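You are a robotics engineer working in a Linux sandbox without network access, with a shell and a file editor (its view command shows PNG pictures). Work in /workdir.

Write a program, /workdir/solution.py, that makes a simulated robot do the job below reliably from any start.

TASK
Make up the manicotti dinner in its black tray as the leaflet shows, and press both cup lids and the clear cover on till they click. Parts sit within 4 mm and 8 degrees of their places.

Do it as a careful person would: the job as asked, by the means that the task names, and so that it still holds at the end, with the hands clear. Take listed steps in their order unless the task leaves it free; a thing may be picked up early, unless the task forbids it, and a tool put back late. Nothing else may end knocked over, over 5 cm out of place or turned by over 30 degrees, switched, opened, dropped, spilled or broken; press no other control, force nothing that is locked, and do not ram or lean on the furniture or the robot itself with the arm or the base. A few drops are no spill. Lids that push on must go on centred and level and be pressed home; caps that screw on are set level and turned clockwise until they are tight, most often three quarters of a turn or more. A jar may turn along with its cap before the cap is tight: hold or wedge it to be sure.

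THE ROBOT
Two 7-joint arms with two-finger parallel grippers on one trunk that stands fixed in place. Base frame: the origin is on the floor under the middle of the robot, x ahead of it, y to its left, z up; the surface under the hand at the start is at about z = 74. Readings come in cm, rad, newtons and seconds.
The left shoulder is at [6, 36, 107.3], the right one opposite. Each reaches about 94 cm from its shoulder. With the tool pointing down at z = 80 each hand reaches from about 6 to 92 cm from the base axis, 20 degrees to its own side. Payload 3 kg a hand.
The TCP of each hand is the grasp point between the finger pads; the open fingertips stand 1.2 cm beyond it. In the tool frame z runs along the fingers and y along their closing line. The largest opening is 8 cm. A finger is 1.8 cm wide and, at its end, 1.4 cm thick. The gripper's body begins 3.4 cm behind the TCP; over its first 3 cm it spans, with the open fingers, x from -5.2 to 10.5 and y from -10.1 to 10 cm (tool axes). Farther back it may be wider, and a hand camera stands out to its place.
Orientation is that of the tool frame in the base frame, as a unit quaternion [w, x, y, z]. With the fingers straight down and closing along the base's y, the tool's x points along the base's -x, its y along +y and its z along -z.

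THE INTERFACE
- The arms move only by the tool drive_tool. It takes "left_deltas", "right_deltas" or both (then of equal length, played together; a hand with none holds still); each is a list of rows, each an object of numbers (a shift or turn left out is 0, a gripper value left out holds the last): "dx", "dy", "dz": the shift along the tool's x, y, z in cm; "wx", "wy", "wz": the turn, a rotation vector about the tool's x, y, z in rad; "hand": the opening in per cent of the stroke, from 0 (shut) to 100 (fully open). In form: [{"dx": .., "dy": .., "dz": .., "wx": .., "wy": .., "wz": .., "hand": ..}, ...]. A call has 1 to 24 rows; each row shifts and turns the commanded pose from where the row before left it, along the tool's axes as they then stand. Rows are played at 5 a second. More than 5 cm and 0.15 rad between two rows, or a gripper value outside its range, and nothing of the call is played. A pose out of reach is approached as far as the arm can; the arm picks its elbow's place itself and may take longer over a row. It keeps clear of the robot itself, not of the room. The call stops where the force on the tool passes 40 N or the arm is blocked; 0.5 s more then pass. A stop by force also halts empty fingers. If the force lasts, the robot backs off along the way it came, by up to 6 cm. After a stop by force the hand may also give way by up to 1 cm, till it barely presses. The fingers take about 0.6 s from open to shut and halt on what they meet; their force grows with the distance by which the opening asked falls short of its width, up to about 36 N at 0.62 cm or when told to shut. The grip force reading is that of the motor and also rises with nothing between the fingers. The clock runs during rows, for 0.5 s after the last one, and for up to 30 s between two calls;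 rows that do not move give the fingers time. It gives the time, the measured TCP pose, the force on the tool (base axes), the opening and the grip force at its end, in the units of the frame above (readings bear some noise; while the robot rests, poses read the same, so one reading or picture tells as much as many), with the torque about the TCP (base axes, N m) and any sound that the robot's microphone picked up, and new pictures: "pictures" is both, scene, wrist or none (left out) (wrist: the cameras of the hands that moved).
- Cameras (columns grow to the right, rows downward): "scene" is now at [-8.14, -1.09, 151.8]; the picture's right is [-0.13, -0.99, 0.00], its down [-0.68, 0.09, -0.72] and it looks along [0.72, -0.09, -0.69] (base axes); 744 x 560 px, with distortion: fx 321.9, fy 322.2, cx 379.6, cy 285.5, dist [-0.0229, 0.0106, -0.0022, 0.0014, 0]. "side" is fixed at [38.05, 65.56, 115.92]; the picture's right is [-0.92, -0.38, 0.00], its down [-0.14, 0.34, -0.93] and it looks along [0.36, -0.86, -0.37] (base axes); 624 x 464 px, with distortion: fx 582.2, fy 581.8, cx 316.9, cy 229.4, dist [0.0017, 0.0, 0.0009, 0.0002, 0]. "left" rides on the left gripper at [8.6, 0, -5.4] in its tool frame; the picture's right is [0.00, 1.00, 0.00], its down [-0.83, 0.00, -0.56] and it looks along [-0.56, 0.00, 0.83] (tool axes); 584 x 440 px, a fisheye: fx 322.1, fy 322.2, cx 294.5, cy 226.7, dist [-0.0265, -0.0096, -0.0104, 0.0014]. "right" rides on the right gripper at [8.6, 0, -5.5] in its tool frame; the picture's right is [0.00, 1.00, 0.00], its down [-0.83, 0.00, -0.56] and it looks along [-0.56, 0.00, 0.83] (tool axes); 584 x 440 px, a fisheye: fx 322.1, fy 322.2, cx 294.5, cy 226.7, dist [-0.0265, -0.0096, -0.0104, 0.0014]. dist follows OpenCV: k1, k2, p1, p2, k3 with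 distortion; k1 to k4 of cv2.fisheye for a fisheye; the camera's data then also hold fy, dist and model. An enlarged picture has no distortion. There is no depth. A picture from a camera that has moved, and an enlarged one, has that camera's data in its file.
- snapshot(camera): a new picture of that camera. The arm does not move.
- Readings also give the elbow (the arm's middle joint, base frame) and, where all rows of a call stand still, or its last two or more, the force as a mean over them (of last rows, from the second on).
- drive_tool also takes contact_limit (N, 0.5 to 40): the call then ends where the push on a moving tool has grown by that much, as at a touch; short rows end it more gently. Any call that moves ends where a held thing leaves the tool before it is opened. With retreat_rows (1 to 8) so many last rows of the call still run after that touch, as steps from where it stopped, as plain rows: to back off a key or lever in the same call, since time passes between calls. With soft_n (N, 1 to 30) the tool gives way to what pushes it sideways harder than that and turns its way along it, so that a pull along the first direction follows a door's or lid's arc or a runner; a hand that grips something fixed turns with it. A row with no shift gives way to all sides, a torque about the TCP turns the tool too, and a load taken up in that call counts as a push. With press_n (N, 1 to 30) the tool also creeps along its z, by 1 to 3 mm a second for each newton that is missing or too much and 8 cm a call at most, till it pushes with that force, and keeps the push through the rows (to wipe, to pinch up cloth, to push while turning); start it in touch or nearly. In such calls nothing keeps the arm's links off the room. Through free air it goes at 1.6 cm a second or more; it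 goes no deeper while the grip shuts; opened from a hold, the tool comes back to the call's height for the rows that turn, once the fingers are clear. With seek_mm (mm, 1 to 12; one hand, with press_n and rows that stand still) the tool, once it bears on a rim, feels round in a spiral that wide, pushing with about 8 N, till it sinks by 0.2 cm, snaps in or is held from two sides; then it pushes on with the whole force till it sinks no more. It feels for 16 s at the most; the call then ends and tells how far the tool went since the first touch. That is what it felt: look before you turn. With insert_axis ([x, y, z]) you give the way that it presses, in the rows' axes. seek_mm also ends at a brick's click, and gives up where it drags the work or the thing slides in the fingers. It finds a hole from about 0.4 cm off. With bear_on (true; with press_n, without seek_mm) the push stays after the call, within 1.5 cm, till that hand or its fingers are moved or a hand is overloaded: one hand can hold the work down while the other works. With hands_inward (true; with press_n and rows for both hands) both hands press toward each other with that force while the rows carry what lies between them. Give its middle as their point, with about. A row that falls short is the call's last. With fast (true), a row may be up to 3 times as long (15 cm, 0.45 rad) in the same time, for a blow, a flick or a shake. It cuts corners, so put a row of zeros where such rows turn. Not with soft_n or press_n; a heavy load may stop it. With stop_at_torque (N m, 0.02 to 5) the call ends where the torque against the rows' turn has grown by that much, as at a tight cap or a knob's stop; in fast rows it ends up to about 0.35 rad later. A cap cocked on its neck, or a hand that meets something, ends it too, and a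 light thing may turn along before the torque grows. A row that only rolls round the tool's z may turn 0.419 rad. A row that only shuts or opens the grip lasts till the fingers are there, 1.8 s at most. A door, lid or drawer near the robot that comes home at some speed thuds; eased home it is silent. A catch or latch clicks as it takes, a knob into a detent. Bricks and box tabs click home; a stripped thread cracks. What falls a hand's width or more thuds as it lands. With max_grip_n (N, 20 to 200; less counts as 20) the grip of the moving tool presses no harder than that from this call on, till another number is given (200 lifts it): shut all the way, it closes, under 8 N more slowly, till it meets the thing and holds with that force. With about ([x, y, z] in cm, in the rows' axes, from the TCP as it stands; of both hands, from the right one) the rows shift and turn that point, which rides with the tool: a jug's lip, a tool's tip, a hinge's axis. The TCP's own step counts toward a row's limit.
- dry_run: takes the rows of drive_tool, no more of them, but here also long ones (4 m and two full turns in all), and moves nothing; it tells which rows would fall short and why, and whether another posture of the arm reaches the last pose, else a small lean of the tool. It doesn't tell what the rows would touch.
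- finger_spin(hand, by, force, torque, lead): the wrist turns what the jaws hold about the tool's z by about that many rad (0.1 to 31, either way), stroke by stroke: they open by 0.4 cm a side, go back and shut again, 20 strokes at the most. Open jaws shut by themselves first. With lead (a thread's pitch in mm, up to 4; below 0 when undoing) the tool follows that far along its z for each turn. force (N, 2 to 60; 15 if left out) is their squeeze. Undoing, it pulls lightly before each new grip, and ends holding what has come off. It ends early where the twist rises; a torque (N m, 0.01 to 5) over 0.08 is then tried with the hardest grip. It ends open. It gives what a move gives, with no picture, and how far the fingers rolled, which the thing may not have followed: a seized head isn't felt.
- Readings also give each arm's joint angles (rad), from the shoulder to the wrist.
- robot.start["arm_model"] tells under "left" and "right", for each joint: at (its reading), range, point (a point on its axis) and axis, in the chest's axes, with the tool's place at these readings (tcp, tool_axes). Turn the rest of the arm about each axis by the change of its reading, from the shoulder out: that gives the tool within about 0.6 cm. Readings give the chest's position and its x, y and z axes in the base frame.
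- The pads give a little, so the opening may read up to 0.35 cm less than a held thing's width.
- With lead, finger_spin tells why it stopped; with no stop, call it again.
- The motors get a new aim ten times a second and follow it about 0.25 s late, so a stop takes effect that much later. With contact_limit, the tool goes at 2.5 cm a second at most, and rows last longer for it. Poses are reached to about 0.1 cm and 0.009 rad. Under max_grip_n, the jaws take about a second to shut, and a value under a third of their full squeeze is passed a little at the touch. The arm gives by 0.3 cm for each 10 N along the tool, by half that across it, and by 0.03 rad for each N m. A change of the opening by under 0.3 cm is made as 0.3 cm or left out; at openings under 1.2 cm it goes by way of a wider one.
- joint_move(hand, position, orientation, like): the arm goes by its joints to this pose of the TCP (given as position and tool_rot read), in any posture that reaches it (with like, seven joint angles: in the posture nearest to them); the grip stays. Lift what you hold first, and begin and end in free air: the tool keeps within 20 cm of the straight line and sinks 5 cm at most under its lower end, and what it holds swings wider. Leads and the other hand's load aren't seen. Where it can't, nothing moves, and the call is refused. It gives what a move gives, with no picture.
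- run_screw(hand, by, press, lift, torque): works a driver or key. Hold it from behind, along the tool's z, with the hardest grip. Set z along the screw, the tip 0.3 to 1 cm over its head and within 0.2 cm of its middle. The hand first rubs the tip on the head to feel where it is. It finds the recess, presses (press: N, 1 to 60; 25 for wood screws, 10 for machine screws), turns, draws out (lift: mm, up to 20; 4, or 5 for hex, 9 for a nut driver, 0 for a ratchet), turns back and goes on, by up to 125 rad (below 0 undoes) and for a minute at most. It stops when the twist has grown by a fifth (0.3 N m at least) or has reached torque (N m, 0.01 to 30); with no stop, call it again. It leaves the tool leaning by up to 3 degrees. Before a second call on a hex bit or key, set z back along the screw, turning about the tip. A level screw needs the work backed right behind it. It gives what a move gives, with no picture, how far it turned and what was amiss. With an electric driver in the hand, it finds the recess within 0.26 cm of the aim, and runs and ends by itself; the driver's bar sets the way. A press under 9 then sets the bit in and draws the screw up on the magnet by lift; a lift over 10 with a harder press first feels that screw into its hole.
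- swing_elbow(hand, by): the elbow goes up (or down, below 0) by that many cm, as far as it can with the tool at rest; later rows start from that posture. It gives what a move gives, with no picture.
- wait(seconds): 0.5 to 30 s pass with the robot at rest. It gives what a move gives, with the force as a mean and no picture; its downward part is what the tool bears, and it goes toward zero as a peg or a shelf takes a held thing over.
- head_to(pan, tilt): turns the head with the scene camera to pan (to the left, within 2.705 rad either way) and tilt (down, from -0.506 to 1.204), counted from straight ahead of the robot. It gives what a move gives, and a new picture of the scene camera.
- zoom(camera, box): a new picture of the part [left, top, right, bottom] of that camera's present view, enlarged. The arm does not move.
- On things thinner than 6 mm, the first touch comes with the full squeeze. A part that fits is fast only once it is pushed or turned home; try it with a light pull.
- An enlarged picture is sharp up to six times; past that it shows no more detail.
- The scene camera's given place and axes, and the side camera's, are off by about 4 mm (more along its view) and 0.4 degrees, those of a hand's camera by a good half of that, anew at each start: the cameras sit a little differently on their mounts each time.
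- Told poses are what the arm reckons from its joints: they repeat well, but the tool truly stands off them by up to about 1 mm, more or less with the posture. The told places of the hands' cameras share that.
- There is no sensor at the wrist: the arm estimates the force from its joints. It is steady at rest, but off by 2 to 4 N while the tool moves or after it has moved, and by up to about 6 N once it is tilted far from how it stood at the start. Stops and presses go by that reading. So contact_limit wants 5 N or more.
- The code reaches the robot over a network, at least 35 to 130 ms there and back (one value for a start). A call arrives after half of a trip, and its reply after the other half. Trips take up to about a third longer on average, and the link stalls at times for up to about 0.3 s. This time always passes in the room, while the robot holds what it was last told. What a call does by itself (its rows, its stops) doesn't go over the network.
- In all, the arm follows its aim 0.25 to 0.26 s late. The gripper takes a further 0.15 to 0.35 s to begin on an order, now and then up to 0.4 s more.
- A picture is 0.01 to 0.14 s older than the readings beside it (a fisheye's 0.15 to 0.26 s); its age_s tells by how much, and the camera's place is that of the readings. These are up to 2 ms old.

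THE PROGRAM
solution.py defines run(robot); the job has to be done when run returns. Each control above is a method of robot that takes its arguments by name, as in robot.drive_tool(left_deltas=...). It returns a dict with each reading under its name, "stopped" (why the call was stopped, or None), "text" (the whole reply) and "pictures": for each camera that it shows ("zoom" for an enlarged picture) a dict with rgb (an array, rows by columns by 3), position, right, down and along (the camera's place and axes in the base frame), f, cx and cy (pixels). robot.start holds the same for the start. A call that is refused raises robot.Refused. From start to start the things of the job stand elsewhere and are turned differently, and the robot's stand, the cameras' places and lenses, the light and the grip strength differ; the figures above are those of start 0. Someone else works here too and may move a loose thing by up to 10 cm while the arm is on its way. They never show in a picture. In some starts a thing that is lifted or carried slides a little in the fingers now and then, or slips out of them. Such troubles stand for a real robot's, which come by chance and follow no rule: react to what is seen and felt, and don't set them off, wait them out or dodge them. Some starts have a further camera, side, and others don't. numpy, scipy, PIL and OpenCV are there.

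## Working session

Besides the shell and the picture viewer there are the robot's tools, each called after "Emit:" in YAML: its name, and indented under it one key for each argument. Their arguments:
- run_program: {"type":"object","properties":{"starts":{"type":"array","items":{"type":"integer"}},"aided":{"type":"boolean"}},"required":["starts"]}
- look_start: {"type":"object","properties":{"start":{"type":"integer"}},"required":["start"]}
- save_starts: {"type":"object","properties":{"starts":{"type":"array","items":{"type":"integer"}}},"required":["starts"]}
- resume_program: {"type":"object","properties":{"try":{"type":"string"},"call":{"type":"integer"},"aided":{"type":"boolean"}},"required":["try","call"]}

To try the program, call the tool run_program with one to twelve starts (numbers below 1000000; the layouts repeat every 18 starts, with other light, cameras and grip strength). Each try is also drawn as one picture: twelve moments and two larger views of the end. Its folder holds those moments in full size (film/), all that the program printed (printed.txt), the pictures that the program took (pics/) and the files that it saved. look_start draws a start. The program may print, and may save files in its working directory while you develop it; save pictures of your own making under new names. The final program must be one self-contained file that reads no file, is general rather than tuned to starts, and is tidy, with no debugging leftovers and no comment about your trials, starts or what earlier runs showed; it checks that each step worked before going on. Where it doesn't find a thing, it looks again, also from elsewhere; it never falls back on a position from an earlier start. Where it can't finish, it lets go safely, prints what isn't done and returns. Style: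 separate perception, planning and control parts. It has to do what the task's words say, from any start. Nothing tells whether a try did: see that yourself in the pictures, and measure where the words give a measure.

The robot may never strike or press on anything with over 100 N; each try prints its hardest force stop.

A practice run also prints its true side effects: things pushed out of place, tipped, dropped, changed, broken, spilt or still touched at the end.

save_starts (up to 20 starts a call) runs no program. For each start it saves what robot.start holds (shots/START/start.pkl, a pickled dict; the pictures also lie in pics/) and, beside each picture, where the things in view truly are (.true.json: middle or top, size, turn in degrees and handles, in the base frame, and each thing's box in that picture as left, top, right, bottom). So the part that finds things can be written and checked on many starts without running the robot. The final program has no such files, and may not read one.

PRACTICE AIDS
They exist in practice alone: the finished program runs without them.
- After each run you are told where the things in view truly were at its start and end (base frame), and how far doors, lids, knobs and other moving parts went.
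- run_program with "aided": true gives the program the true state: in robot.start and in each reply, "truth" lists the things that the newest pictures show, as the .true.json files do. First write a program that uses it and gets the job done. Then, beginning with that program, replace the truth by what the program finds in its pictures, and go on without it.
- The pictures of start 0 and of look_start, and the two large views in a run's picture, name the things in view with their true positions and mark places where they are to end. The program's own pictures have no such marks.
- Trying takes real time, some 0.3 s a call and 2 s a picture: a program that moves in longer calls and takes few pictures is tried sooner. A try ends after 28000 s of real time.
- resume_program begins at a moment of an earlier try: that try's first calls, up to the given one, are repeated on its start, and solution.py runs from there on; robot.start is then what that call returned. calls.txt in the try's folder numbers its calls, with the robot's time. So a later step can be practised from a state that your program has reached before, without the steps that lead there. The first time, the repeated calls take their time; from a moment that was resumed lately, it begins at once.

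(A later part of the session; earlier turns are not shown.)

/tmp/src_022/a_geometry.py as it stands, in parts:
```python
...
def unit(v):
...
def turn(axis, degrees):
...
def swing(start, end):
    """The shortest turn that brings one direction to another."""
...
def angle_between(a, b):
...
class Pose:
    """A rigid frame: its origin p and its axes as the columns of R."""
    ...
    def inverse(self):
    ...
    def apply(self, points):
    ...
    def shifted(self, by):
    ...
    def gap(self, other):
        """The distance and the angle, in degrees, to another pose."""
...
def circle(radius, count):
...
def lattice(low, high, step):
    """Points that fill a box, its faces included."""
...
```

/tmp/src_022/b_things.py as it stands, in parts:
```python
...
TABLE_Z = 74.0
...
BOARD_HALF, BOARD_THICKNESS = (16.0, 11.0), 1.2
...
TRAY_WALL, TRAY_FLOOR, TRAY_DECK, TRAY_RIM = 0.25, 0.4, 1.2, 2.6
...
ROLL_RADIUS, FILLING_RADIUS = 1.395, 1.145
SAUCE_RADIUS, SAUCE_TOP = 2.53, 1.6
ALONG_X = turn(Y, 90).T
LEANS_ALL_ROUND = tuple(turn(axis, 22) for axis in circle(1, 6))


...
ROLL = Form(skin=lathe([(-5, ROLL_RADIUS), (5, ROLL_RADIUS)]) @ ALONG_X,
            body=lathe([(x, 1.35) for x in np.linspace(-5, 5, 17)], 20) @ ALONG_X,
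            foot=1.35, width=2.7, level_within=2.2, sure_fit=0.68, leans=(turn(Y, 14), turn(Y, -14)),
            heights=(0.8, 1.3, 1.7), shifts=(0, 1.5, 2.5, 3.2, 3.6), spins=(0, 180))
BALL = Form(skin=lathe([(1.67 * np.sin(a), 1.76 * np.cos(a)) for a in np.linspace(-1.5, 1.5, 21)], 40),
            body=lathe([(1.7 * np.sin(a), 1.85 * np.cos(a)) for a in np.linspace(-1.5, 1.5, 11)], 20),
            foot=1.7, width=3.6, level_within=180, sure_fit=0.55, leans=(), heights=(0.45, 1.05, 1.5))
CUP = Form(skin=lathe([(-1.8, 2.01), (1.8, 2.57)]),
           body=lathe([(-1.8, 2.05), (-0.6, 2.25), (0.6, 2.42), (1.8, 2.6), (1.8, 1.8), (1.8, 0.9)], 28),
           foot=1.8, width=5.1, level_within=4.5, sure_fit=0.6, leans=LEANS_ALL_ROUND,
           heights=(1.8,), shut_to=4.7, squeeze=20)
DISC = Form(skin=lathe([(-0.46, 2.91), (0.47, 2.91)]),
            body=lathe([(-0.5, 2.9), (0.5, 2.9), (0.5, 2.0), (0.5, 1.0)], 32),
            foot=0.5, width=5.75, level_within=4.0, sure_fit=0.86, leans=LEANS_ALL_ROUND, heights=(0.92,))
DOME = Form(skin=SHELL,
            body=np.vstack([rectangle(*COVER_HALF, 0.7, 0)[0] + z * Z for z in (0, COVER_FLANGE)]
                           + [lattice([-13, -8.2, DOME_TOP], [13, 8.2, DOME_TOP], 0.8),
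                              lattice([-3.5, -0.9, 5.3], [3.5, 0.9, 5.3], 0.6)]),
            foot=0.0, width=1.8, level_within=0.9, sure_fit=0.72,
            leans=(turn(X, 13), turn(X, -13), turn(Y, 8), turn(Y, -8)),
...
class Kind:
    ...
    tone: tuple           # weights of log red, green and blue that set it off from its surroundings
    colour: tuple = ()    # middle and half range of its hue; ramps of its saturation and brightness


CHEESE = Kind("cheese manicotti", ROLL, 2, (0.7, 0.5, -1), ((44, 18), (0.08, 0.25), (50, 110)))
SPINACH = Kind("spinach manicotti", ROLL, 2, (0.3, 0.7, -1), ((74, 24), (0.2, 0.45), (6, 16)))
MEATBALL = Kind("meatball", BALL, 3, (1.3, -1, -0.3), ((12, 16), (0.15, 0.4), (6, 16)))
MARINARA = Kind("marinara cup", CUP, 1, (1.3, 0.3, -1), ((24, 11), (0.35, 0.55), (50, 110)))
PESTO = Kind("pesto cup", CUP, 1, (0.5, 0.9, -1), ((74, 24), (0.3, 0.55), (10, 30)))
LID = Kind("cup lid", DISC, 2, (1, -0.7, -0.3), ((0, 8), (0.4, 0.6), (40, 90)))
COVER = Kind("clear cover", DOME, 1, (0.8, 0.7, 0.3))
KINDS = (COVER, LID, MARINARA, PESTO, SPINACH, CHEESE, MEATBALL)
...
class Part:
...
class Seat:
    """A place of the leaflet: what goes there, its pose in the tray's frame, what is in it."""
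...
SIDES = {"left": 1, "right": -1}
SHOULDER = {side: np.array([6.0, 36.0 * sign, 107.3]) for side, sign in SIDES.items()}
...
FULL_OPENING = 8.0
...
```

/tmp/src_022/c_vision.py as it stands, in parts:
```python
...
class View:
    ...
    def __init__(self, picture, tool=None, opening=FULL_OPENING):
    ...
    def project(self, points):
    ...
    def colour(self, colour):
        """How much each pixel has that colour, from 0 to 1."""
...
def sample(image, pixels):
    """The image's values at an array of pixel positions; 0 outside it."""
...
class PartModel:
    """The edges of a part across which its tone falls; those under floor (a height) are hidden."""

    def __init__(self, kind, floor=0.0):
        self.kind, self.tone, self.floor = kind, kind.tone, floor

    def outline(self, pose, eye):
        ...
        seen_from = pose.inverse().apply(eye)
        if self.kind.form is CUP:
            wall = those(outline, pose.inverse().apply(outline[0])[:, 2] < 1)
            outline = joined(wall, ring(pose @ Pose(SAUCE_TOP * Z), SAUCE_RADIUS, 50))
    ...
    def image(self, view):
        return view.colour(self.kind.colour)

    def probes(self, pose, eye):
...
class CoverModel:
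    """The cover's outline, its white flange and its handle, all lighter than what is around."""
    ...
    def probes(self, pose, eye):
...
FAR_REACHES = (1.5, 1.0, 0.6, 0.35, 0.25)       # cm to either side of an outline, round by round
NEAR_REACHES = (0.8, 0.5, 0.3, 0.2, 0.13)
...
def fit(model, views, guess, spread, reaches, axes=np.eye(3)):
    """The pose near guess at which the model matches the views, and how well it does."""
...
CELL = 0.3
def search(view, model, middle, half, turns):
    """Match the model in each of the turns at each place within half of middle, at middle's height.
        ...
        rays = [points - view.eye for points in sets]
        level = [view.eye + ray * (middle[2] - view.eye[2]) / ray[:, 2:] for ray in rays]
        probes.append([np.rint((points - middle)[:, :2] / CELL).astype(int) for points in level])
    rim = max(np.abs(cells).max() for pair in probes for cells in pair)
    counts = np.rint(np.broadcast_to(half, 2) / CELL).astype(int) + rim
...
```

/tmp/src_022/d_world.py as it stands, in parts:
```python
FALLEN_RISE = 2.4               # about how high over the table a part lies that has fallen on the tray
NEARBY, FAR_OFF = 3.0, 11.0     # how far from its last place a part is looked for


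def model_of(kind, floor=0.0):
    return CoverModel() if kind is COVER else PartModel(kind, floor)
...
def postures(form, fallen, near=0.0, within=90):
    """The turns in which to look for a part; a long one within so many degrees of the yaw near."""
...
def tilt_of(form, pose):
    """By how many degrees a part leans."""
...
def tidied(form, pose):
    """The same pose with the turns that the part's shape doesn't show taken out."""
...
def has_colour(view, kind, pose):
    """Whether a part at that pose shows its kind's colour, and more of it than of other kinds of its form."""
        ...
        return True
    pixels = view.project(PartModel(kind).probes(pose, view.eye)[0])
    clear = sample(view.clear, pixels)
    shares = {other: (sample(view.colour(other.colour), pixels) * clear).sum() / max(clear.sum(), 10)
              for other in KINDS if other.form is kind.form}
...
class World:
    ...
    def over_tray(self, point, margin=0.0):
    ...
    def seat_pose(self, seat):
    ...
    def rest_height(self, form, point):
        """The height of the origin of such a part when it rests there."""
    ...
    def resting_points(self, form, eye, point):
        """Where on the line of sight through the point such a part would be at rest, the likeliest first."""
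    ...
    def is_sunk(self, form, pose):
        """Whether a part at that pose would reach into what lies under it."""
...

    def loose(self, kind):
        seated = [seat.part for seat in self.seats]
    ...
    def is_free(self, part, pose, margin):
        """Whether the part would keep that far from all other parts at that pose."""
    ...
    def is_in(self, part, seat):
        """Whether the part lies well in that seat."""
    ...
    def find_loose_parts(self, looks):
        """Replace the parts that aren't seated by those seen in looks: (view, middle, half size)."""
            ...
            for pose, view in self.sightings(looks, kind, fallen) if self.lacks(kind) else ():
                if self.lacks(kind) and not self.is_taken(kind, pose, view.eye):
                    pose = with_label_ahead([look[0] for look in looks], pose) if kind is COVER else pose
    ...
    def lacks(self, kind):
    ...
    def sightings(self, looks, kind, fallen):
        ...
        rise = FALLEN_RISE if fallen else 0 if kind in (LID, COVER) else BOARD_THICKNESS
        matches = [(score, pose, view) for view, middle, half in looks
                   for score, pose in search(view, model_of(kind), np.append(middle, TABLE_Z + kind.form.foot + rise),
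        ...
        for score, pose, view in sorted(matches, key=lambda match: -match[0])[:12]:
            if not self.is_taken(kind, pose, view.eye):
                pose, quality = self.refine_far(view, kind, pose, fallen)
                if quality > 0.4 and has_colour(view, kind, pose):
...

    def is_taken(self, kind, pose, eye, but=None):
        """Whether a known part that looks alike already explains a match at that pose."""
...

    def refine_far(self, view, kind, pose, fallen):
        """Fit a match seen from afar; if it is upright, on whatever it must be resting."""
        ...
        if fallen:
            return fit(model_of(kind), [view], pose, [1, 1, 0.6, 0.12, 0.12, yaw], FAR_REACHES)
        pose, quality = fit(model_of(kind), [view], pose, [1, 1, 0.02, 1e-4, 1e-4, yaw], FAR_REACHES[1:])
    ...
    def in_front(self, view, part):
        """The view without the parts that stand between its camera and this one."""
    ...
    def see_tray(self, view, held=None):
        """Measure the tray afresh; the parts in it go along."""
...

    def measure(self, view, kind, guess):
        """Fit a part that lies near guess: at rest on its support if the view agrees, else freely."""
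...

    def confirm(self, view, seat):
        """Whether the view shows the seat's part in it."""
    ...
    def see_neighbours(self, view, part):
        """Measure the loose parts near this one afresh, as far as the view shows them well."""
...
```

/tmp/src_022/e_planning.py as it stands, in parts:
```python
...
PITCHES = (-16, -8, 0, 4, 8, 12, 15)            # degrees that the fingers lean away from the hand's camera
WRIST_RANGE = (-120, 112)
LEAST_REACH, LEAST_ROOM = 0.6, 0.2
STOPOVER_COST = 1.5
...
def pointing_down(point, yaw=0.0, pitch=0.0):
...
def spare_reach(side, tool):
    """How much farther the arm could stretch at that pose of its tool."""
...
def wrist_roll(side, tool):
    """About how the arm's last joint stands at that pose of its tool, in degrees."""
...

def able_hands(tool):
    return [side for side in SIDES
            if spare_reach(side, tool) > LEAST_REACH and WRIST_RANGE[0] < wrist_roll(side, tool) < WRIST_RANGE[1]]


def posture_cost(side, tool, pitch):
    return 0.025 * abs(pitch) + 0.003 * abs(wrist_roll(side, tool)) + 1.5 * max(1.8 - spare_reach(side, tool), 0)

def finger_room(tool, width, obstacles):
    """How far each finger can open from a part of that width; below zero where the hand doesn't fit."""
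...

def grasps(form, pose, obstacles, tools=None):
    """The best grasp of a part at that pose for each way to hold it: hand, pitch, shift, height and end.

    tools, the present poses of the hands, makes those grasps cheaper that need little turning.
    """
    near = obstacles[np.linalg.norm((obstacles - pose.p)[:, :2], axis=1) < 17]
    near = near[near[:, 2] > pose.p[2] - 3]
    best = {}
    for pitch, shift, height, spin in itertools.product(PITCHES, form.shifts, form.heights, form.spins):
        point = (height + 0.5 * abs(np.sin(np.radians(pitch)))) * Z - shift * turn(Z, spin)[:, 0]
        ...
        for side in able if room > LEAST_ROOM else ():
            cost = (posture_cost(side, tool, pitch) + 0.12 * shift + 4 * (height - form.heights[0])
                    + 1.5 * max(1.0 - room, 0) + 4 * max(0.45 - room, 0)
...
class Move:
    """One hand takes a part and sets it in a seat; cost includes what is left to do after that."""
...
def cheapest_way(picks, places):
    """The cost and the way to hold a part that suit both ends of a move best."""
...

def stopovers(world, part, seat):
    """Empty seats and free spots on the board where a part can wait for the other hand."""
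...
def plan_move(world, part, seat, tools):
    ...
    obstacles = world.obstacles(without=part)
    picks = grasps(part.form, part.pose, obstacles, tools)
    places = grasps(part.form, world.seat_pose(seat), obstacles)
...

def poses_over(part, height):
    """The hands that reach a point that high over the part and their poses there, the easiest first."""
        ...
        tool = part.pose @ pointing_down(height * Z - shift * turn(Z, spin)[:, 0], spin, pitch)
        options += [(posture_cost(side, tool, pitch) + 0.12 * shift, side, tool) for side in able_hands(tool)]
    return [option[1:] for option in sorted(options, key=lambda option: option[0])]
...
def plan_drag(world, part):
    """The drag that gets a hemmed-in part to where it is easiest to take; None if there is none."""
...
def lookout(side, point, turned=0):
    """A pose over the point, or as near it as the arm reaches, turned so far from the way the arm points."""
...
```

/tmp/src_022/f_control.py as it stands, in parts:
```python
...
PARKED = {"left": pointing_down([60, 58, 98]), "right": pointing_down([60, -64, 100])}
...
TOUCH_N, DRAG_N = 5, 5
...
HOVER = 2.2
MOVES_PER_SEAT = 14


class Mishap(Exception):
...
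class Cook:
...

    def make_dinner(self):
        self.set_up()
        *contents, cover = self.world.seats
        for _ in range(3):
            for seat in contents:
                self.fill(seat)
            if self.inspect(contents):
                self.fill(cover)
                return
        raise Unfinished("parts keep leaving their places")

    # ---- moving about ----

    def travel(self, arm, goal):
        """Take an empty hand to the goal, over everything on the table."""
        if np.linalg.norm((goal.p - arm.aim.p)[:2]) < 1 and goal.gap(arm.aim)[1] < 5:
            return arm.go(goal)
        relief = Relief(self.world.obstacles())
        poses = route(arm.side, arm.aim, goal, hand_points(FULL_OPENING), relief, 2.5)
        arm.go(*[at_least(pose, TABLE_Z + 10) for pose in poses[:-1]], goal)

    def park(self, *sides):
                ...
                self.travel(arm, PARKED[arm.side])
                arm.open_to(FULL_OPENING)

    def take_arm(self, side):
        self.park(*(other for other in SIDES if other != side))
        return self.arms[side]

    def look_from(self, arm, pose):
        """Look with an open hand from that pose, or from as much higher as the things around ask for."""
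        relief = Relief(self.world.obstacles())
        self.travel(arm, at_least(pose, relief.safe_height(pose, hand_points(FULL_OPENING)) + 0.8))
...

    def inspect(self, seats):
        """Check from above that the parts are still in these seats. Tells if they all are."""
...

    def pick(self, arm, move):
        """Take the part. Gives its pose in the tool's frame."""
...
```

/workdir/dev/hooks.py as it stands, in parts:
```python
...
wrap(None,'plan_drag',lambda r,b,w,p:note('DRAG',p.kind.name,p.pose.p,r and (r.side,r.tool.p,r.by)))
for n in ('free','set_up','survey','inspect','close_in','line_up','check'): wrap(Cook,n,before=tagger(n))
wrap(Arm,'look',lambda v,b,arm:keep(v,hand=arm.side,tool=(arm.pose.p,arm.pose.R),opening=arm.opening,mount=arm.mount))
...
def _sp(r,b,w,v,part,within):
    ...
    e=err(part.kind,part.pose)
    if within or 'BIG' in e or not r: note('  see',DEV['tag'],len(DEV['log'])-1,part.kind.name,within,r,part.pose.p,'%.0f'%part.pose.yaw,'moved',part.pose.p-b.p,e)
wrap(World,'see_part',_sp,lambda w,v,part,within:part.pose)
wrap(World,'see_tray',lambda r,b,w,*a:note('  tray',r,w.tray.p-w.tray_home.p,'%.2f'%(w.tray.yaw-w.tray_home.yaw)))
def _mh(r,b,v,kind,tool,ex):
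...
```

```bash
cd /workdir && cat > /tmp/p3.py <<'EOF'
exec(open('/workdir/dev/sub.py').read())
sub('b_things.py',
"LEANS_ALL_ROUND = tuple(turn(axis, 22) for axis in circle(1, 6))\n",
'''

def leans_all_round(*angles):
    return tuple(turn(axis, angle) for angle in angles for axis in circle(1, 6 if angle < 30 else 10))
''',
"sure_fit=0.6, leans=LEANS_ALL_ROUND,","sure_fit=0.6, leans=leans_all_round(22, 55, 90),",
"sure_fit=0.86, leans=LEANS_ALL_ROUND,","sure_fit=0.86, leans=leans_all_round(22, 50),")
sub('c_vision.py',
"        if self.kind.form is CUP:\n            wall","        if self.kind.form is CUP and seen_from[2] - SAUCE_TOP > 0.25 * np.hypot(*seen_from[:2]):\n            wall",
"        if self.kind.form is CUP:\n            return filled","        if self.kind.form is CUP and pose.R[2, 2] > 0.8:\n            return filled",
"""        level = [view.eye + ray * (middle[2] - view.eye[2]) / ray[:, 2:] for ray in rays]
        probes.append([np.rint((points - middle)[:, :2] / CELL).astype(int) for points in level])
""","""        level = [view.eye + ray * (middle[2] - view.eye[2]) / np.minimum(ray[:, 2:], -0.1) for ray in rays]
        probes.append([np.rint((points - middle)[:, :2].clip(-24, 24) / CELL).astype(int) for points in level])
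""")
sub('d_world.py',
"""                if self.lacks(kind) and not self.is_taken(kind, pose, view.eye):""","""                if self.lacks(kind) and not self.is_taken(kind, pose, view.eye, fallen):""",
"""            if not self.is_taken(kind, pose, view.eye):
                pose, quality = self.refine_far""","""            if not self.is_taken(kind, pose, view.eye, fallen):
                pose, quality = self.refine_far""",
"""            return fit(model_of(kind), [view], pose, [1, 1, 0.6, 0.12, 0.12, yaw], FAR_REACHES)""",
"""            return fit(model_of(kind), [view], pose, [0.8, 0.8, 0.8, 0.12, 0.12, yaw], FAR_REACHES, pose.R)""",
"def model_of(kind, floor=0.0):",'''LOOKALIKES = ({SPINACH, PESTO}, {MARINARA, MEATBALL}, {MARINARA, CHEESE}, {LID, MEATBALL})


def model_of(kind, floor=0.0):''',
"is looked for\n\n\n","is looked for\n",
"    def loose(self, kind):",'''    def lies_flat(self, part):
        """Whether a part rests level on the table, on the board, on the tray's deck or in a seat."""
        return (tilt_of(part.form, part.pose) < 0.5
                and abs(part.pose.p[2] - self.rest_height(part.form, part.pose.p)) < 0.25)

    def loose(self, kind):''')
between('d_world.py',"    def is_taken(","    def refine_far",'''    def is_taken(self, kind, pose, eye, fallen, but=None):
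        """Whether a known part explains a match at that pose; a fallen part may lie on one of another kind."""
        for part in self.parts:
            if part is not but and (part.kind is kind or {part.kind, kind} in LOOKALIKES and not fallen):
                rays = unit(part.pose.apply(part.form.body * 0.6) - eye)
                if np.linalg.norm(np.cross(rays, pose.p - eye), axis=1).min() < 0.7:
                    return True
        return False

''')
between('d_world.py',"    def measure(self","    def confirm(",'''    def measure(self, views, kind, guess):
        """Fit a part that lies near guess: at rest on its support if the views agree, else freely."""
        form, eye = kind.form, views[0].eye
        model = model_of(kind, self.tray.p[2] + TRAY_DECK + 0.1 if self.over_tray(guess.p) else 0)
        yaw = 0.2 if form in (ROLL, DOME) else 1e-4
        lean = {BALL: 1e-4, DOME: 0.05}.get(form, 0.12) * len(views)
        free, free_quality = fit(model, views, guess, [1, 1, 0.8, lean, lean, yaw], NEAR_REACHES, guess.R)
        free = tidied(form, free)
        point = min(self.resting_points(form, eye, free.p), key=lambda p: abs(p[2] - free.p[2]), default=None)
        if point is not None:
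            low = free.p[2] - point[2] < (0.9 if form is BALL else 0.55) / len(views) ** 0.5
            sunk = len(views) == 1 and self.is_sunk(form, free)
            if low and (tilt_of(form, free) < form.level_within or sunk):
                level, quality = fit(model, views, Pose(point, turn(Z, free.yaw)),
                                     [1, 1, 0.05, 0.002, 0.002, yaw], NEAR_REACHES[1:])
                if quality > 0.45:
                    return tidied(form, level), (quality + free_quality) / 2
        return free, free_quality

    def guesses(self, view, part, within, fallen):
        """Poses up to that far from the part's at which the view may show it, upright or fallen on something."""
        point = part.pose.p
        heights = TABLE_Z + part.form.foot + FALLEN_RISE * np.arange(0.25, 2, 0.5) if fallen else point[2:]
        turns = postures(part.form, fallen, part.pose.yaw, 90 if within > NEARBY else 20)
        return [pose for height in heights if within
                for score, pose in search(view, model_of(part.kind), np.append(point[:2], height), within, turns)[:4]
                if score > 0.2]

    def take_best_fit(self, views, part, guesses):
        """Give the part the pose that fits best from these guesses. Tells how well it fits; 0 if none does."""
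        kind, fallen, fits = part.kind, len(views) > 1, []

        def believable(pose):
            return not all(self.is_taken(kind, pose, view.eye, fallen, part) for view in views)

        for guess in filter(believable, guesses):
            pose, quality = self.measure(views, kind, guess)
            if quality > 0.45 and believable(pose) and any(has_colour(view, kind, pose) for view in views):
                fits.append((quality - 0.015 * np.linalg.norm(pose.p - part.pose.p), quality, pose))
        _, quality, pose = max(fits, key=lambda result: result[0], default=(0, 0, part.pose))
        turned_round = kind is COVER and pose.R[:, 0] @ part.pose.R[:, 0] < 0
        part.pose = pose @ Pose(R=turn(Z, 180)) if turned_round else pose
        return quality

    def see_part(self, view, part, within):
        """Measure a part afresh, looking up to that far from where it was. Tells how well it was seen."""
        view = self.in_front(view, part)
        return self.take_best_fit([view], part, [part.pose] + self.guesses(view, part, within, False))

    def study(self, views, part):
        """Measure a part that may lie any way, in views from several sides. Tells how well it was seen."""
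        views = [self.in_front(view, part) for view in views]
        self.take_best_fit(views, part, [part.pose] + self.guesses(views[-1], part, FAR_OFF, True))
        turns = postures(part.form, True, part.pose.yaw, 0)
        self.take_best_fit(views, part, [part.pose] + [Pose(part.pose.p, R) for R in turns])
        return self.take_best_fit(views, part, [part.pose])

''')
# planning
sub('e_planning.py',
"WRIST_RANGE = (-120, 112)\n","STEEP_PITCHES = (-70, -60, -50, -40, -30, 25, 35, 45, 55)       # for a part that has tipped over\nMOST_LEAN, TIPPED = 52, 28\nWRIST_RANGE = (-120, 112)\n",
"""def able_hands(tool):
    return [side for side in SIDES
            if spare_reach""","""def lean_of(tool):
    return angle_between(tool.R[:, 2], -Z)


def able_hands(tool):
    return [side for side in SIDES if lean_of(tool) < MOST_LEAN
            and spare_reach""",
"""def posture_cost(side, tool, pitch):
    return 0.025 * abs(pitch) +""","""def posture_cost(side, tool):
    return 0.025 * lean_of(tool) +""",
"def grasps(form, pose, obstacles, tools=None):","def grasps(form, pose, obstacles, pitches=PITCHES, tools=None):",
"itertools.product(PITCHES, form.shifts, form.heights, form.spins)","itertools.product(pitches, form.shifts, form.heights, form.spins)",
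"cost = (posture_cost(side, tool, pitch) + 0.12","cost = (posture_cost(side, tool) + 0.12",
"(posture_cost(side, tool, pitch) + 0.12 * shift, side","(posture_cost(side, tool) + 0.12 * shift, side")
between('e_planning.py',"def stopovers(","def poses_over",'''def board_spots(world, part):
    """A few free places for a part on the board, near the right arm."""
    if world.board is None or part.form is DOME:
        return []
    half = BOARD_HALF - np.abs(part.form.body[:, :2]).max(0) - 1.5
    height = BOARD_THICKNESS + part.form.foot
    poses = [world.board @ Pose(point) for point in lattice([*-half, height], [*half, height], 2.5)]
    poses.sort(key=lambda pose: np.linalg.norm(pose.p - SHOULDER["right"]))
    return list(itertools.islice((pose for pose in poses if world.is_free(part, pose, 1.5)), 0, 6, 2))


def stopovers(world, part, seat):
    """Empty seats and free spots on the board where a part can wait for the other hand."""
    seats = [other for other in world.seats if other.kind.form is part.form and other is not seat
             and not other.clicks and world.is_free(part, world.seat_pose(other), 0.3)]
    spots = [Seat("board", part.kind, world.tray.inverse() @ pose) for pose in board_spots(world, part)]
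    return [stop for stop in seats + spots if np.linalg.norm(world.seat_pose(stop).p - part.pose.p) > 1.5]


def plan_righting(world, part, tools):
    """A move that takes a tipped cup or lid at a slant and leaves it on the board so that it stands up."""
    form, obstacles = part.form, world.obstacles(without=part)
    picks = grasps(form, part.pose, obstacles, PITCHES + STEEP_PITCHES, tools)
    middle = Pose(world.board.p + (BOARD_THICKNESS + form.foot) * Z) if world.board else None
    spots = [middle] if middle and world.is_free(part, middle, 3) else board_spots(world, part)
    moves = []
    for spot, lean in itertools.product(spots, (np.eye(3), *leans_all_round(20))):
        pose = spot @ Pose(-((form.body @ lean[2]).min() + form.foot) * Z, lean)
        there = grasps(form, pose, obstacles, {way[1] for way in picks})
        cost, way = cheapest_way(picks, there)
        if way:
            stop = Seat("board", part.kind, world.tray.inverse() @ pose)
            moves.append(Move(way[0], part, stop, picks[way], there[way], cost + 2 * STOPOVER_COST))
    return min(moves, key=lambda move: move.cost, default=None)


def plan_move(world, part, seat, tools):
    """The next move that brings the part to its seat, straight or by a stopover; None if there is none."""
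    if part.form in (CUP, DISC) and tilt_of(part.form, part.pose) > TIPPED:
        return plan_righting(world, part, tools)
    obstacles = world.obstacles(without=part)
    picks = grasps(part.form, part.pose, obstacles, tools=tools)
    places = grasps(part.form, world.seat_pose(seat), obstacles)
    cost, way = cheapest_way(picks, places)
    move = way and Move(way[0], part, seat, picks[way], places[way], cost)
    for stop in stopovers(world, part, seat) if picks and cost > STOPOVER_COST else ():
        there = grasps(part.form, world.seat_pose(stop), obstacles)
        first, way = cheapest_way(picks, there)
        total = first + cheapest_way(there, places)[0] + STOPOVER_COST * (1 if stop in world.seats else 2)
        if total < cost:
            cost, move = total, Move(way[0], part, stop, picks[way], there[way], total)
    return move


''')
# control
between('f_control.py',"    def make_dinner(self):","    # ---- moving about",'''    def make_dinner(self):
        """Keep working on the first empty seat of the leaflet till there is none."""
        self.set_up()
        tries, sought = dict.fromkeys(self.world.seats, 0), 0
        while empty := [seat for seat in self.world.seats if seat.part is None]:
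            seat = empty[0]
            tries[seat] += 1
            if tries[seat] > MOVES_PER_SEAT or sought > MOST_SEARCHES:
                raise Unfinished(f"no {seat.kind.name} could be set in the {seat.name}")
            try:
                if not seat.clicks or self.inspect():
                    self.advance(seat)
                sought = 0
            except Mishap as mishap:
                print(f"{seat.kind.name} for the {seat.name}: {mishap}; looking again")
                sought = sought + 1 if isinstance(mishap, OutOfSight) else 0
                self.let_go()
                self.survey(thorough=sought > 1)

''')
between('f_control.py',"    def inspect(self","    def pick(self",'''    def inspect(self):
        """Check from above that the parts are still in their seats, unless a loose one hides them. Tells if so."""
        world = self.world
        if any(world.over_tray(part.pose.apply(part.form.body)).any() for kind in KINDS for part in world.loose(kind)):
            return True
        arm = self.take_arm("right")
        filled_seats = [seat for seat in world.seats if seat.part is not None]
        doubtful = [seat for seat in filled_seats if not any(other.under is seat for other in filled_seats)]
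        for yaw in (0, -60, 60):
            if doubtful:
                view = self.look_from(arm, pointing_down(world.tray.p + 13 * Z, world.tray.yaw + yaw))
                world.see_tray(view)
                doubtful = [seat for seat in doubtful if not world.confirm(view, seat)]
        for seat in doubtful:
            seat.part = None
        if doubtful:
            self.survey()
        return not doubtful

    # ---- one seat ----

    def plan(self, part, seat):
        return plan_move(self.world, part, seat, {side: arm.aim for side, arm in self.arms.items()})

    def advance(self, seat):
        """Bring a part to the seat, or to a stopover on its way there."""
        world = self.world
        parts = world.loose(seat.kind)
        if not parts:
            raise OutOfSight("none is in sight")
        parts = [part for part in parts if world.over_tray(part.pose.p)] or parts
        moves = [move for move in (self.plan(part, seat) for part in parts if world.lies_flat(part)) if move]
        first = min(moves, key=lambda move: move.cost + 0.1 * move.pick.tool.gap(move.place.tool)[0], default=None)
        move = first and self.close_in(first, seat)
        if move is None and seat.part is None:
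            move = self.look_all_round(first.part if first else parts[0], seat)
        if move is not None:
            arm = self.arms[move.side]
            held = self.pick(arm, move)
            self.carry(arm, move, held)
            self.place(arm, move, held)
            self.check(arm, move, seat)

    def found_seated(self, part, seat):
        """Whether the part lies in the seat already; if so, it counts as seated from now on."""
        if not seat.clicks and self.world.is_in(part, seat):
            seat.part = part
        return seat.part is part

    def close_in(self, move, seat):
        """Measure the part from ever nearer till it lies still. Gives the move, if all is plain and there is one."""
        world, part, height, within = self.world, move.part, 7.0, FAR_OFF
        for _ in range(6):
            before, looked = part.pose, move
            view = self.look_from(self.take_arm(move.side), move.pick.tool.shifted(height * Z))
            if world.see_part(view, part, within) < part.form.sure_fit or not world.lies_flat(part):
                break
            world.see_neighbours(view, part)
            move = None if self.found_seated(part, seat) else self.plan(part, seat)
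            if move is None:
                break
            shift, turned = looked.pick.tool.gap(move.pick.tool)
            still = np.linalg.norm(part.pose.p - before.p) < 0.35
            if height < 5 and still and move.side == looked.side and turned < 20:
                return move
            height, within = (3.5, NEARBY) if shift < 4 and move.side == looked.side else (7.0, FAR_OFF)
        return None

    def look_all_round(self, part, seat):
        """Measure a part that lies awkwardly from three sides. Gives the move, or draws the part into the open."""
        arm = self.take_arm(min(SIDES, key=lambda side: np.linalg.norm(part.pose.p - SHOULDER[side])))
        point = part.pose.p + (part.form.heights[0] + 6) * Z
        views = [self.look_from(arm, lookout(arm.side, point, turned)) for turned in (-65, 65, 0)]
        if not self.world.study(views, part):
            raise OutOfSight("it isn't where it was")
        self.world.see_neighbours(views[-1], part)
        if self.found_seated(part, seat):
            return None
        move = self.plan(part, seat)
        if move is None:
            self.drag(part)
        else:
            self.hover(self.take_arm(move.side), move.pick.tool.shifted(-4 * move.pick.tool.R[:, 2]))
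        return move

    def drag(self, part):
        """Draw a part that no hand can take to where one can."""
        drag = plan_drag(self.world, part)
        if drag is None:
            raise Mishap("no hand can take it")
        arm = self.take_arm(drag.side)
        self.travel(arm, drag.tool.shifted(2 * Z))
        arm.open_to(0)
        arm.feel_toward(drag.tool.shifted(-0.6 * Z))
        arm.follow([arm.aim.shifted(drag.by)], 0.4, press_n=DRAG_N)
        arm.go(arm.aim.shifted(3 * Z), step=1.0)
        part.pose = part.pose.shifted(drag.by)

''')
sub('f_control.py',
"MOVES_PER_SEAT = 14\n","MOVES_PER_SEAT, MOST_SEARCHES = 14, 4\n",
'''    def look_from(self, arm, pose):
        """Look with an open hand from that pose, or from as much higher as the things around ask for."""
''','''    def hover(self, arm, pose):
        """Take an open hand to that pose, or as much higher as the things around ask for."""
''',
'''        arm.open_to(FULL_OPENING)
        return arm.look()
''','''        arm.open_to(FULL_OPENING)

    def look_from(self, arm, pose):
        self.hover(arm, pose)
        return arm.look()
''')
EOF
python /tmp/p3.py && sed -i "s/for n in ('free','set_up'/for n in ('look_all_round','set_up'/" dev/hooks.py && python - <<'EOF'
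p='/workdir/dev/hooks.py'; s=open(p).read()
s=s.replace("wrap(World,'see_tray'","""def _st(r,b,w,views,part):
    DEV['log'][-1]['calls'].append(('study',w.parts.index(part),len(views),(b.p,b.R),r,(part.pose.p,part.pose.R)))
    note('  STUDY',len(DEV['log'])-1,part.kind.name,'q%.2f'%r,part.pose.p,'axis',part.pose.R[:,2],'moved',part.pose.p-b.p,err(part.kind,part.pose))
wrap(World,'study',_st,lambda w,v,part:part.pose)
wrap(World,'see_tray'""").replace("part.kind.name,within,r,part.pose.p","part.kind.name,within,'%.2f'%r,part.pose.p")
open(p,'w').write(s)
EOF
cat > /tmp/b2.py <<'EOF'
exec(open('/workdir/dev/lib2.py').read())
for s,kind in ((36,PESTO),(23,PESTO),(39,MARINARA),(28,PESTO),(35,LID)):
    L=log(f'/workdir/runs/022_start{s}')
    z=[e for e in L if e.get('region') is not None][-3:]
    W=world(z[-1]); t0=time.time(); W.find_loose_parts([(view(e),*e['region']) for e in z]); print(s,'%.1fs'%(time.time()-t0),len(W.parts))
    for p in W.loose(kind):
        t=true(z[-1],kind,p.pose.p) or true(z[-2],kind,p.pose.p); print('  ',p.pose.p,p.pose.R[:,2],p.pose.p-tpose(t).p,tilt_of(p.form,p.pose),t['tilt'])
        if kind is LID: continue
        h=sorted([e for e in L if e['hand']][-6:],key=lambda e:np.linalg.norm(e['tool'][0]-p.pose.p))[:3][::-1]
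        t0=time.time(); q=W.study([view(e) for e in h],p); print('   study',q,p.pose.p-tpose(t).p,p.pose.R[:,2],tilt_of(p.form,p.pose),'%.1fs'%(time.time()-t0))
        t0=time.time(); m=plan_move(W,p,W.seats[7],PARKED); print('   plan %.1fs'%(time.time()-t0),m and (m.side,m.cost,m.pick.tool.R[:,2],lean_of(m.pick.tool),m.pick.room,m.place.tool.p,m.place.tool.R[:,2],lean_of(m.place.tool)))
EOF
OPENBLAS_NUM_THREADS=1 timeout 500 python /tmp/b2.py
```

```text
36 3.2s 12
   [ 79.93 -16.34  78.07] [ 0.07 -0.98  0.18] [ 15.53 -16.54   1.77] 79.89162789530258 81
   study 0 [ 15.53 -16.54   1.77] [ 0.07 -0.98  0.18] 79.89162789530258 1.8s
   plan 0.1s ('right', np.float64(5.7591828745706986), array([-0.09,  0.42, -0.9 ]), np.float64(25.20649804942856), np.float64(0.6229286141958883), array([73.63, 15.92, 79.67]), array([ 0.5 ,  0.29, -0.82]), np.float64(35.00000000000002))
23 3.3s 12
   [68.67  4.09 77.75] [ 0.01  1.   -0.05] [-1.53 -0.11  1.45] 92.88216549453428 82
   study 0.6813186813186813 [ 0.06 -0.05 -0.12] [-0.2   0.97  0.14] 81.87181472839833 1.6s
   plan 0.0s None
39 3.0s 12
   [68.34  3.09 78.  ] [-0.09 -0.91  0.41] [-1.56 -0.21  1.4 ] 65.51826198201115 62
   study 0.5928571428571429 [-0.01 -0.05 -0.02] [-0.06 -0.9   0.44] 63.900761948309594 3.3s
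   plan 0.1s ('left', np.float64(4.6973909044254345), array([ 0.07,  0.32, -0.94]), np.float64(19.146210551618832), np.float64(2.0), array([75.61, 15.95, 79.61]), array([ 0.44, -0.04, -0.9 ]), np.float64(26.09484859879048))
28 3.5s 12
   [ 72.25 -22.34  78.74] [-0.47  0.13  0.87] [-2.25  0.36  1.44] 29.203635603074297 101
   study 0.5778688524590164 [ 0.14 -0.08 -0.08] [-0.9  -0.36 -0.23] 103.45431622630771 2.2s
   plan 0.0s None
35 3.0s 12
   [ 74.98 -26.79  76.8 ] [0.31 0.94 0.12] [ 1.38 -0.49 -1.3 ] 83.288356312247 98
```

```bash
cd /workdir && cat > /tmp/b3.py <<'EOF'
exec(open('/workdir/dev/lib2.py').read())
L=log(f'/workdir/runs/022_start36'); kind=PESTO
z=[e for e in L if e.get('region') is not None][-3:]
W=world(z[-1]); ims=[]
for e in z:
    v=view(e)
    for score,pose in search(v,model_of(kind),np.append(e['region'][0],TABLE_Z+1.8+2.4),e['region'][1],postures(CUP,True))[:8]:
        p,q=W.refine_far(v,kind,pose,True); print('%.2f'%score,pose.p,pose.R[:,2],p.p,'%.2f'%q,has_colour(v,kind,p))
    print()
L=log(f'/workdir/runs/022_start23')
for s,pose in ((23,Pose([70.2,4.2,76.3],swing(Z,unit(np.array([-.2,.97,.14]))))),(28,Pose([74.5,-22.7,77.3],swing(Z,unit(np.array([-.9,-.36,-.2])))))):
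    L=log(f'/workdir/runs/022_start{s}'); W=world(L[-1]); W.parts=[p for p in W.parts if p.kind is not PESTO]; p=Part(PESTO,pose); W.parts.append(p)
    g=grasps(CUP,pose,W.obstacles(without=p),PITCHES+STEEP_PITCHES); print(s,W.board.p,W.board.yaw,[(k[:2],round(lean_of(x.tool)),round(x.room,2)) for k,x in g.items()])
EOF
OPENBLAS_NUM_THREADS=1 timeout 500 python /tmp/b3.py
```

```text
0.13 [62.9  0.  78.2] [ 0.78 -0.25  0.57] [62.49 -0.03 77.94] 0.51 False
0.12 [60.8  0.  78.2] [ 0.   -0.37  0.93] [61.17 -0.11 78.77] 0.27 False
0.10 [59.3  0.  78.2] [ 0.32 -0.19  0.93] [59.56  0.1  78.57] 0.18 False

0.54 [ 80.  -16.6  78.2] [ 0. -1.  0.] [ 79.93 -16.34  78.07] 0.47 True
0.53 [80.3 -7.6 78.2] [ 0. -1.  0.] [80.34 -8.63 78.33] 0.36 True
0.53 [ 76.7 -17.5  78.2] [0. 1. 0.] [ 77.   -17.73  78.59] 0.37 True
0.50 [77.  -8.5 78.2] [0. 1. 0.] [77.06 -8.67 78.3 ] 0.36 True
0.46 [ 74.6 -16.3  78.2] [ 0.   -0.37  0.93] [ 74.67 -16.35  78.23] 0.20 True
0.46 [74.6 -7.3 78.2] [ 0.   -0.37  0.93] [75.01 -6.82 78.43] 0.08 True
0.16 [62.3 -0.1 78.2] [ 0. -1.  0.] [62.51  0.23 78.19] 0.74 False
0.15 [59.3  0.5 78.2] [ 0.32 -0.19  0.93] [59.57  0.29 78.54] 0.19 False


23 [79.08 19.3  74.  ] 8.145181476402474 []
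28 [76.07 14.38 74.  ] 0.41743684149509425 []
```

```bash
cd /workdir && cat > /tmp/b4.py <<'EOF'
exec(open('/workdir/dev/lib2.py').read())
for s,pose in ((23,Pose([70.2,4.2,76.3],swing(Z,unit(np.array([-.2,.97,.14]))))),(28,Pose([74.5,-22.7,77.3],swing(Z,unit(np.array([-.9,-.36,-.2])))))):
    L=log(f'/workdir/runs/022_start{s}'); W=world(L[-1]); W.parts=[p for p in W.parts if p.kind is not PESTO]; ob=W.obstacles()
    for pitch in STEEP_PITCHES:
        c=[pose@pointing_down(2.15*Z,sp,pitch) for sp in CUP.spins]; t=min(c,key=lean_of)
        print(s,pitch,round(lean_of(t)),t.p,able_hands(t),[(round(spare_reach(h,t),1),round(wrist_roll(h,t))) for h in SIDES],finger_room(t,5.1,ob))
for s,kind in ((36,PESTO),(23,PESTO),(39,MARINARA),(28,PESTO),(35,PESTO)):
    L=log(f'/workdir/runs/022_start{s}')
    e=[e for e in L if e['truth'] and true(e,kind,np.zeros(3))][-1]; t=true(e,kind,np.zeros(3)); p=np.array(t['centre'])
    for e in L[-8:]:
        v=view(e); u=v.project(p+circle(0.8,20))
        if sample(v.clear,u).min()>0.9 and (e['hand'] or 'region' in e):
            h=sample(cv2.cvtColor(v.rgb,cv2.COLOR_RGB2HSV),u); print(s,e['hand'],np.median(h,0),end='; ')
    print()
EOF
OPENBLAS_NUM_THREADS=1 timeout 500 python /tmp/b4.py
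```

```text
23 -70 12 [69.77  6.28 76.6 ] ['left', 'right'] [(np.float64(10.9), -52), (np.float64(0.8), 111)] -1.0750350298717959
23 -60 22 [69.77  6.28 76.6 ] ['left'] [(np.float64(12.4), -52), (np.float64(-0.8), 110)] -1.0750350298717817
23 -50 32 [69.77  6.28 76.6 ] ['left'] [(np.float64(13.5), -51), (np.float64(-2.5), 109)] -inf
23 -40 42 [69.77  6.28 76.6 ] ['left'] [(np.float64(14.2), -50), (np.float64(-4.3), 108)] -inf
23 -30 52 [69.77  6.28 76.6 ] [] [(np.float64(14.5), -49), (np.float64(-6.1), 107)] -inf
23 25 57 [69.77  6.28 76.6 ] [] [(np.float64(14.6), 132), (np.float64(-7.0), -74)] -inf
23 35 47 [69.77  6.28 76.6 ] [] [(np.float64(14.4), 131), (np.float64(-5.2), -72)] -inf
23 45 37 [69.77  6.28 76.6 ] [] [(np.float64(13.9), 130), (np.float64(-3.4), -71)] -1.0750350298717959
23 55 27 [69.77  6.28 76.6 ] [] [(np.float64(13.0), 129), (np.float64(-1.6), -70)] -1.0750350298717959
28 -70 32 [ 72.54 -23.48  76.87] ['right'] [(np.float64(-7.6), 61), (np.float64(19.2), -8)] -inf
28 -60 42 [ 72.54 -23.48  76.87] ['right'] [(np.float64(-6.9), 59), (np.float64(20.1), -7)] -inf
28 -50 52 [ 72.54 -23.48  76.87] [] [(np.float64(-6.5), 57), (np.float64(20.2), -4)] -inf
28 -40 62 [ 72.54 -23.48  76.87] [] [(np.float64(-6.4), 53), (np.float64(19.9), 0)] -inf
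28 -30 72 [ 72.54 -23.48  76.87] [] [(np.float64(-6.6), 46), (np.float64(19.9), 7)] -inf
28 25 77 [ 72.54 -23.48  76.87] [] [(np.float64(-6.7), -141), (np.float64(20.0), -166)] -inf
28 35 67 [ 72.54 -23.48  76.87] [] [(np.float64(-6.4), -130), (np.float64(19.8), -177)] -inf
28 45 57 [ 72.54 -23.48  76.87] [] [(np.float64(-6.4), -125), (np.float64(20.0), -183)] -inf
28 55 47 [ 72.54 -23.48  76.87] [] [(np.float64(-6.7), -122), (np.float64(20.2), -186)] -inf
36 None [ 67.01   0.26 194.65]; 36 None [ 67.49   0.26 194.2 ]; 36 left [ 64.19   0.32 187.9 ]; 36 left [ 67.37   0.33 158.41]; 36 right [54.34  0.84 75.67]; 
23 None [ 53.54   0.56 144.63]; 23 None [ 53.1    0.56 144.25]; 23 left [ 71.59   0.54 183.13]; 23 left [ 59.46   0.43 111.5 ]; 23 right [ 54.67   0.38 109.98]; 
39 right [ 16.65   0.52 165.86]; 39 left [ 26.46   0.51 251.83]; 39 None [ 22.75   0.55 221.94]; 39 None [ 23.04   0.55 221.49]; 39 right [ 17.67   0.7  134.18]; 39 right [ 16.47   0.54 168.85]; 
28 right [ 62.33   0.37 121.82]; 28 right [ 57.66   0.38 105.93]; 28 right [55.14  0.41 70.67]; 28 right [ 64.68   0.4  119.97]; 28 None [ 66.24   0.41 183.43]; 28 None [ 64.1    0.42 183.61]; 
35 None [ 56.13   0.46 159.83]; 35 None [ 56.17   0.47 157.6 ]; 35 left [ 71.49   0.39 169.6 ]; 35 right [ 58.87   0.41 115.86]; 35 right [  5.31   0.8  137.44]; 
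```

```bash
cd /workdir && cat > /tmp/p4.py <<'EOF'
exec(open('/workdir/dev/sub.py').read())
sub('b_things.py',
"""ramps of its saturation and brightness
""",'''ramps of its saturation and brightness

    def shade(self, fallen):
        """Its colour; a fallen cup shows its wall, which is paler than its sauce."""
        hue, (grey, vivid), bright = self.colour
        return (hue, (0.55 * grey, 0.55 * vivid), bright) if fallen and self.form is CUP else self.colour
''')
sub('c_vision.py',
"""    def __init__(self, kind, floor=0.0):
        self.kind, self.tone, self.floor = kind, kind.tone, floor
""","""    def __init__(self, kind, floor=0.0, fallen=False):
        self.kind, self.tone, self.floor, self.fallen = kind, kind.tone, floor, fallen
""","view.colour(self.kind.colour)","view.colour(self.kind.shade(self.fallen))",
"if self.kind.form is CUP and pose.R[2, 2] > 0.8:","if self.kind.form is CUP and not self.fallen:")
sub('d_world.py',
"def model_of(kind, floor=0.0):\n    return CoverModel() if kind is COVER else PartModel(kind, floor)",
"def model_of(kind, floor=0.0, fallen=False):\n    return CoverModel() if kind is COVER else PartModel(kind, floor, fallen)",
"""    pixels = view.project(PartModel(kind).probes(pose, view.eye)[0])
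""","""    fallen = tilt_of(kind.form, pose) > TIPPED
    pixels = view.project(PartModel(kind, fallen=fallen).probes(pose, view.eye)[0])
""","view.colour(other.colour)","view.colour(other.shade(fallen))",
"NEARBY, FAR_OFF =","TIPPED = 28                     # a cup or lid that leans by more degrees has to be stood up first\nNEARBY, FAR_OFF =",
"""        return [pose for height in heights if within
                for score, pose in search(view, model_of(part.kind), np.append(point[:2], height), within, turns)[:4]""",
"""        model = model_of(part.kind, fallen=fallen)
        return [pose for height in heights if within
                for score, pose in search(view, model, np.append(point[:2], height), within, turns)[:4]""")
between('d_world.py',"        matches = [(score, pose, view)","    def is_taken(",'''        model, height = model_of(kind, fallen=fallen), TABLE_Z + kind.form.foot + rise
        matches = [(score * (0.4 if self.is_taken(kind, pose, view.eye, False) else 1), pose, view)
                   for view, middle, half in looks
                   for score, pose in search(view, model, np.append(middle, height), half,
                                             postures(kind.form, fallen))[:12]
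                   if score > 0.25 and not self.is_taken(kind, pose, view.eye, fallen)]
        found = []
        for score, pose, view in sorted(matches, key=lambda match: -match[0])[:12]:
            pose, quality = self.refine_far(view, kind, pose, fallen)
            if quality > 0.4 and has_colour(view, kind, pose):
                found.append((quality * score ** 0.5, pose, view))
        return [entry[1:] for entry in sorted(found, key=lambda entry: -entry[0])]

''')
sub('e_planning.py',
"STEEP_PITCHES = (-70, -60, -50, -40, -30, 25, 35, 45, 55)       # for a part that has tipped over\nMOST_LEAN, TIPPED = 52, 28\n",
"SLANTED_HOLDS = list(itertools.product(range(-90, 91, 10), (0,), (1.0, 0.5)))   # for a part that has tipped over\nMOST_LEAN = 52\n",
"def grasps(form, pose, obstacles, pitches=PITCHES, tools=None):","def grasps(form, pose, obstacles, tools=None, holds=None):",
"""need little turning.
""","""need little turning.
    holds lists the pitches, shifts and heights to try in place of the usual ones.
""",
"    for pitch, shift, height, spin in itertools.product(pitches, form.shifts, form.heights, form.spins):",
"    holds = itertools.product(PITCHES, form.shifts, form.heights) if holds is None else holds\n    for (pitch, shift, height), spin in itertools.product(holds, form.spins):",
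"4 * (height - form.heights[0])","4 * abs(height - form.heights[0])",
"obstacles, tools=tools)","obstacles, tools)")
between('e_planning.py',"def plan_righting(","def plan_move",'''def plan_righting(world, part, tools):
    """A move that takes a tipped cup or lid at a slant and leaves it on the board so that it stands up.

    Where that can't be done at once, a cup is first laid on its side there.
    """
    form, obstacles = part.form, world.obstacles(without=part)
    picks = grasps(form, part.pose, obstacles, tools, SLANTED_HOLDS)
    holds = {way[1:4] for way in picks}
    for leans in ((np.eye(3), *leans_all_round(20)), leans_all_round(CUP_ON_SIDE) if form is CUP else ()):
        moves = []
        for spot, lean in itertools.product(board_spots(world, part, 4.0)[:1], leans):
            pose = spot @ Pose(-((form.body @ lean[2]).min() + form.foot) * Z, lean)
            there = grasps(form, pose, obstacles, holds=holds)
            cost, way = cheapest_way(picks, there)
            if way:
                stop = Seat("board", part.kind, world.tray.inverse() @ pose)
                moves.append(Move(way[0], part, stop, picks[way], there[way], cost))
        if moves:
            return min(moves, key=lambda move: move.cost)
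    return None


''')
sub('e_planning.py',
'''def board_spots(world, part):
    """A few free places for a part on the board, near the right arm."""''','''def board_spots(world, part, margin):
    """A few places on the board, near the right arm, where a part has that much free board around it."""''',
".max(0) - 1.5",".max(0) - margin","world.is_free(part, pose, 1.5))","world.is_free(part, pose, margin))",
"in board_spots(world, part)]","in board_spots(world, part, 1.5)]")
sub('b_things.py',"SAUCE_RADIUS, SAUCE_TOP = 2.53, 1.6\n","SAUCE_RADIUS, SAUCE_TOP = 2.53, 1.6\nCUP_ON_SIDE = 81        # degrees that a cup leans when it lies on its wall\n")
EOF
python /tmp/p4.py; OPENBLAS_NUM_THREADS=1 timeout 500 python /tmp/b2.py | sed 's/np.float64//g'
```

```text
36 3.7s 12
   [62.38  0.23 78.33] [-0.   -1.    0.09] [-2.02  0.03  2.03] 84.872813322836 81
   study 0.9133574007220217 [ 0.02  0.1  -0.13] [-0.09 -0.98  0.15] 81.49954932501787 1.8s
   plan 0.3s ('left', (10.196080912253093), array([ 0.12,  0.36, -0.93]), (22.10424542187209), (0.29897458293754964), array([63.87, 11.15, 78.94]), array([ 0.55, -0.34, -0.77]), (39.99998152944086))
23 3.7s 12
   [68.29  4.06 78.13] [-0.01  1.   -0.06] [-1.91 -0.14  1.83] 93.2163116421157 82
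   study 0.6813186813186813 [ 0.06 -0.05 -0.12] [-0.2   0.97  0.14] 81.87004751578367 1.8s
   plan 0.3s ('right', (8.598018128933802), array([ 0.24, -0.33, -0.91]), (24.382102733523862), (2.0), array([70.82, 13.9 , 78.94]), array([ 0.51,  0.4 , -0.77]), (39.99997886393181))
39 3.6s 12
   [68.32  3.09 78.01] [-0.09 -0.91  0.42] [-1.58 -0.21  1.41] 65.47860215714822 62
   study 0.5928571428571429 [-0.02 -0.05 -0.02] [-0.06 -0.9   0.44] 63.90370895521073 3.8s
   plan 0.4s ('left', (8.121496981940703), array([ 0.07,  0.24, -0.97]), (14.26171725694715), (2.0), array([65.23, 13.61, 78.89]), array([ 0.49, -0.17, -0.86]), (31.007697465419888))
28 3.4s 12
   [ 73.37 -22.71  78.38] [-0.76  0.27  0.59] [-1.13 -0.01  1.08] 53.57360356793684 101
   study 0.5772357723577236 [ 0.14 -0.08 -0.08] [-0.9  -0.36 -0.23] 103.46393782184876 2.2s
   plan 0.1s None
35 2.9s 12
   [ 74.98 -26.79  76.8 ] [0.31 0.94 0.12] [ 1.38 -0.49 -1.3 ] 83.288356312247 98
```

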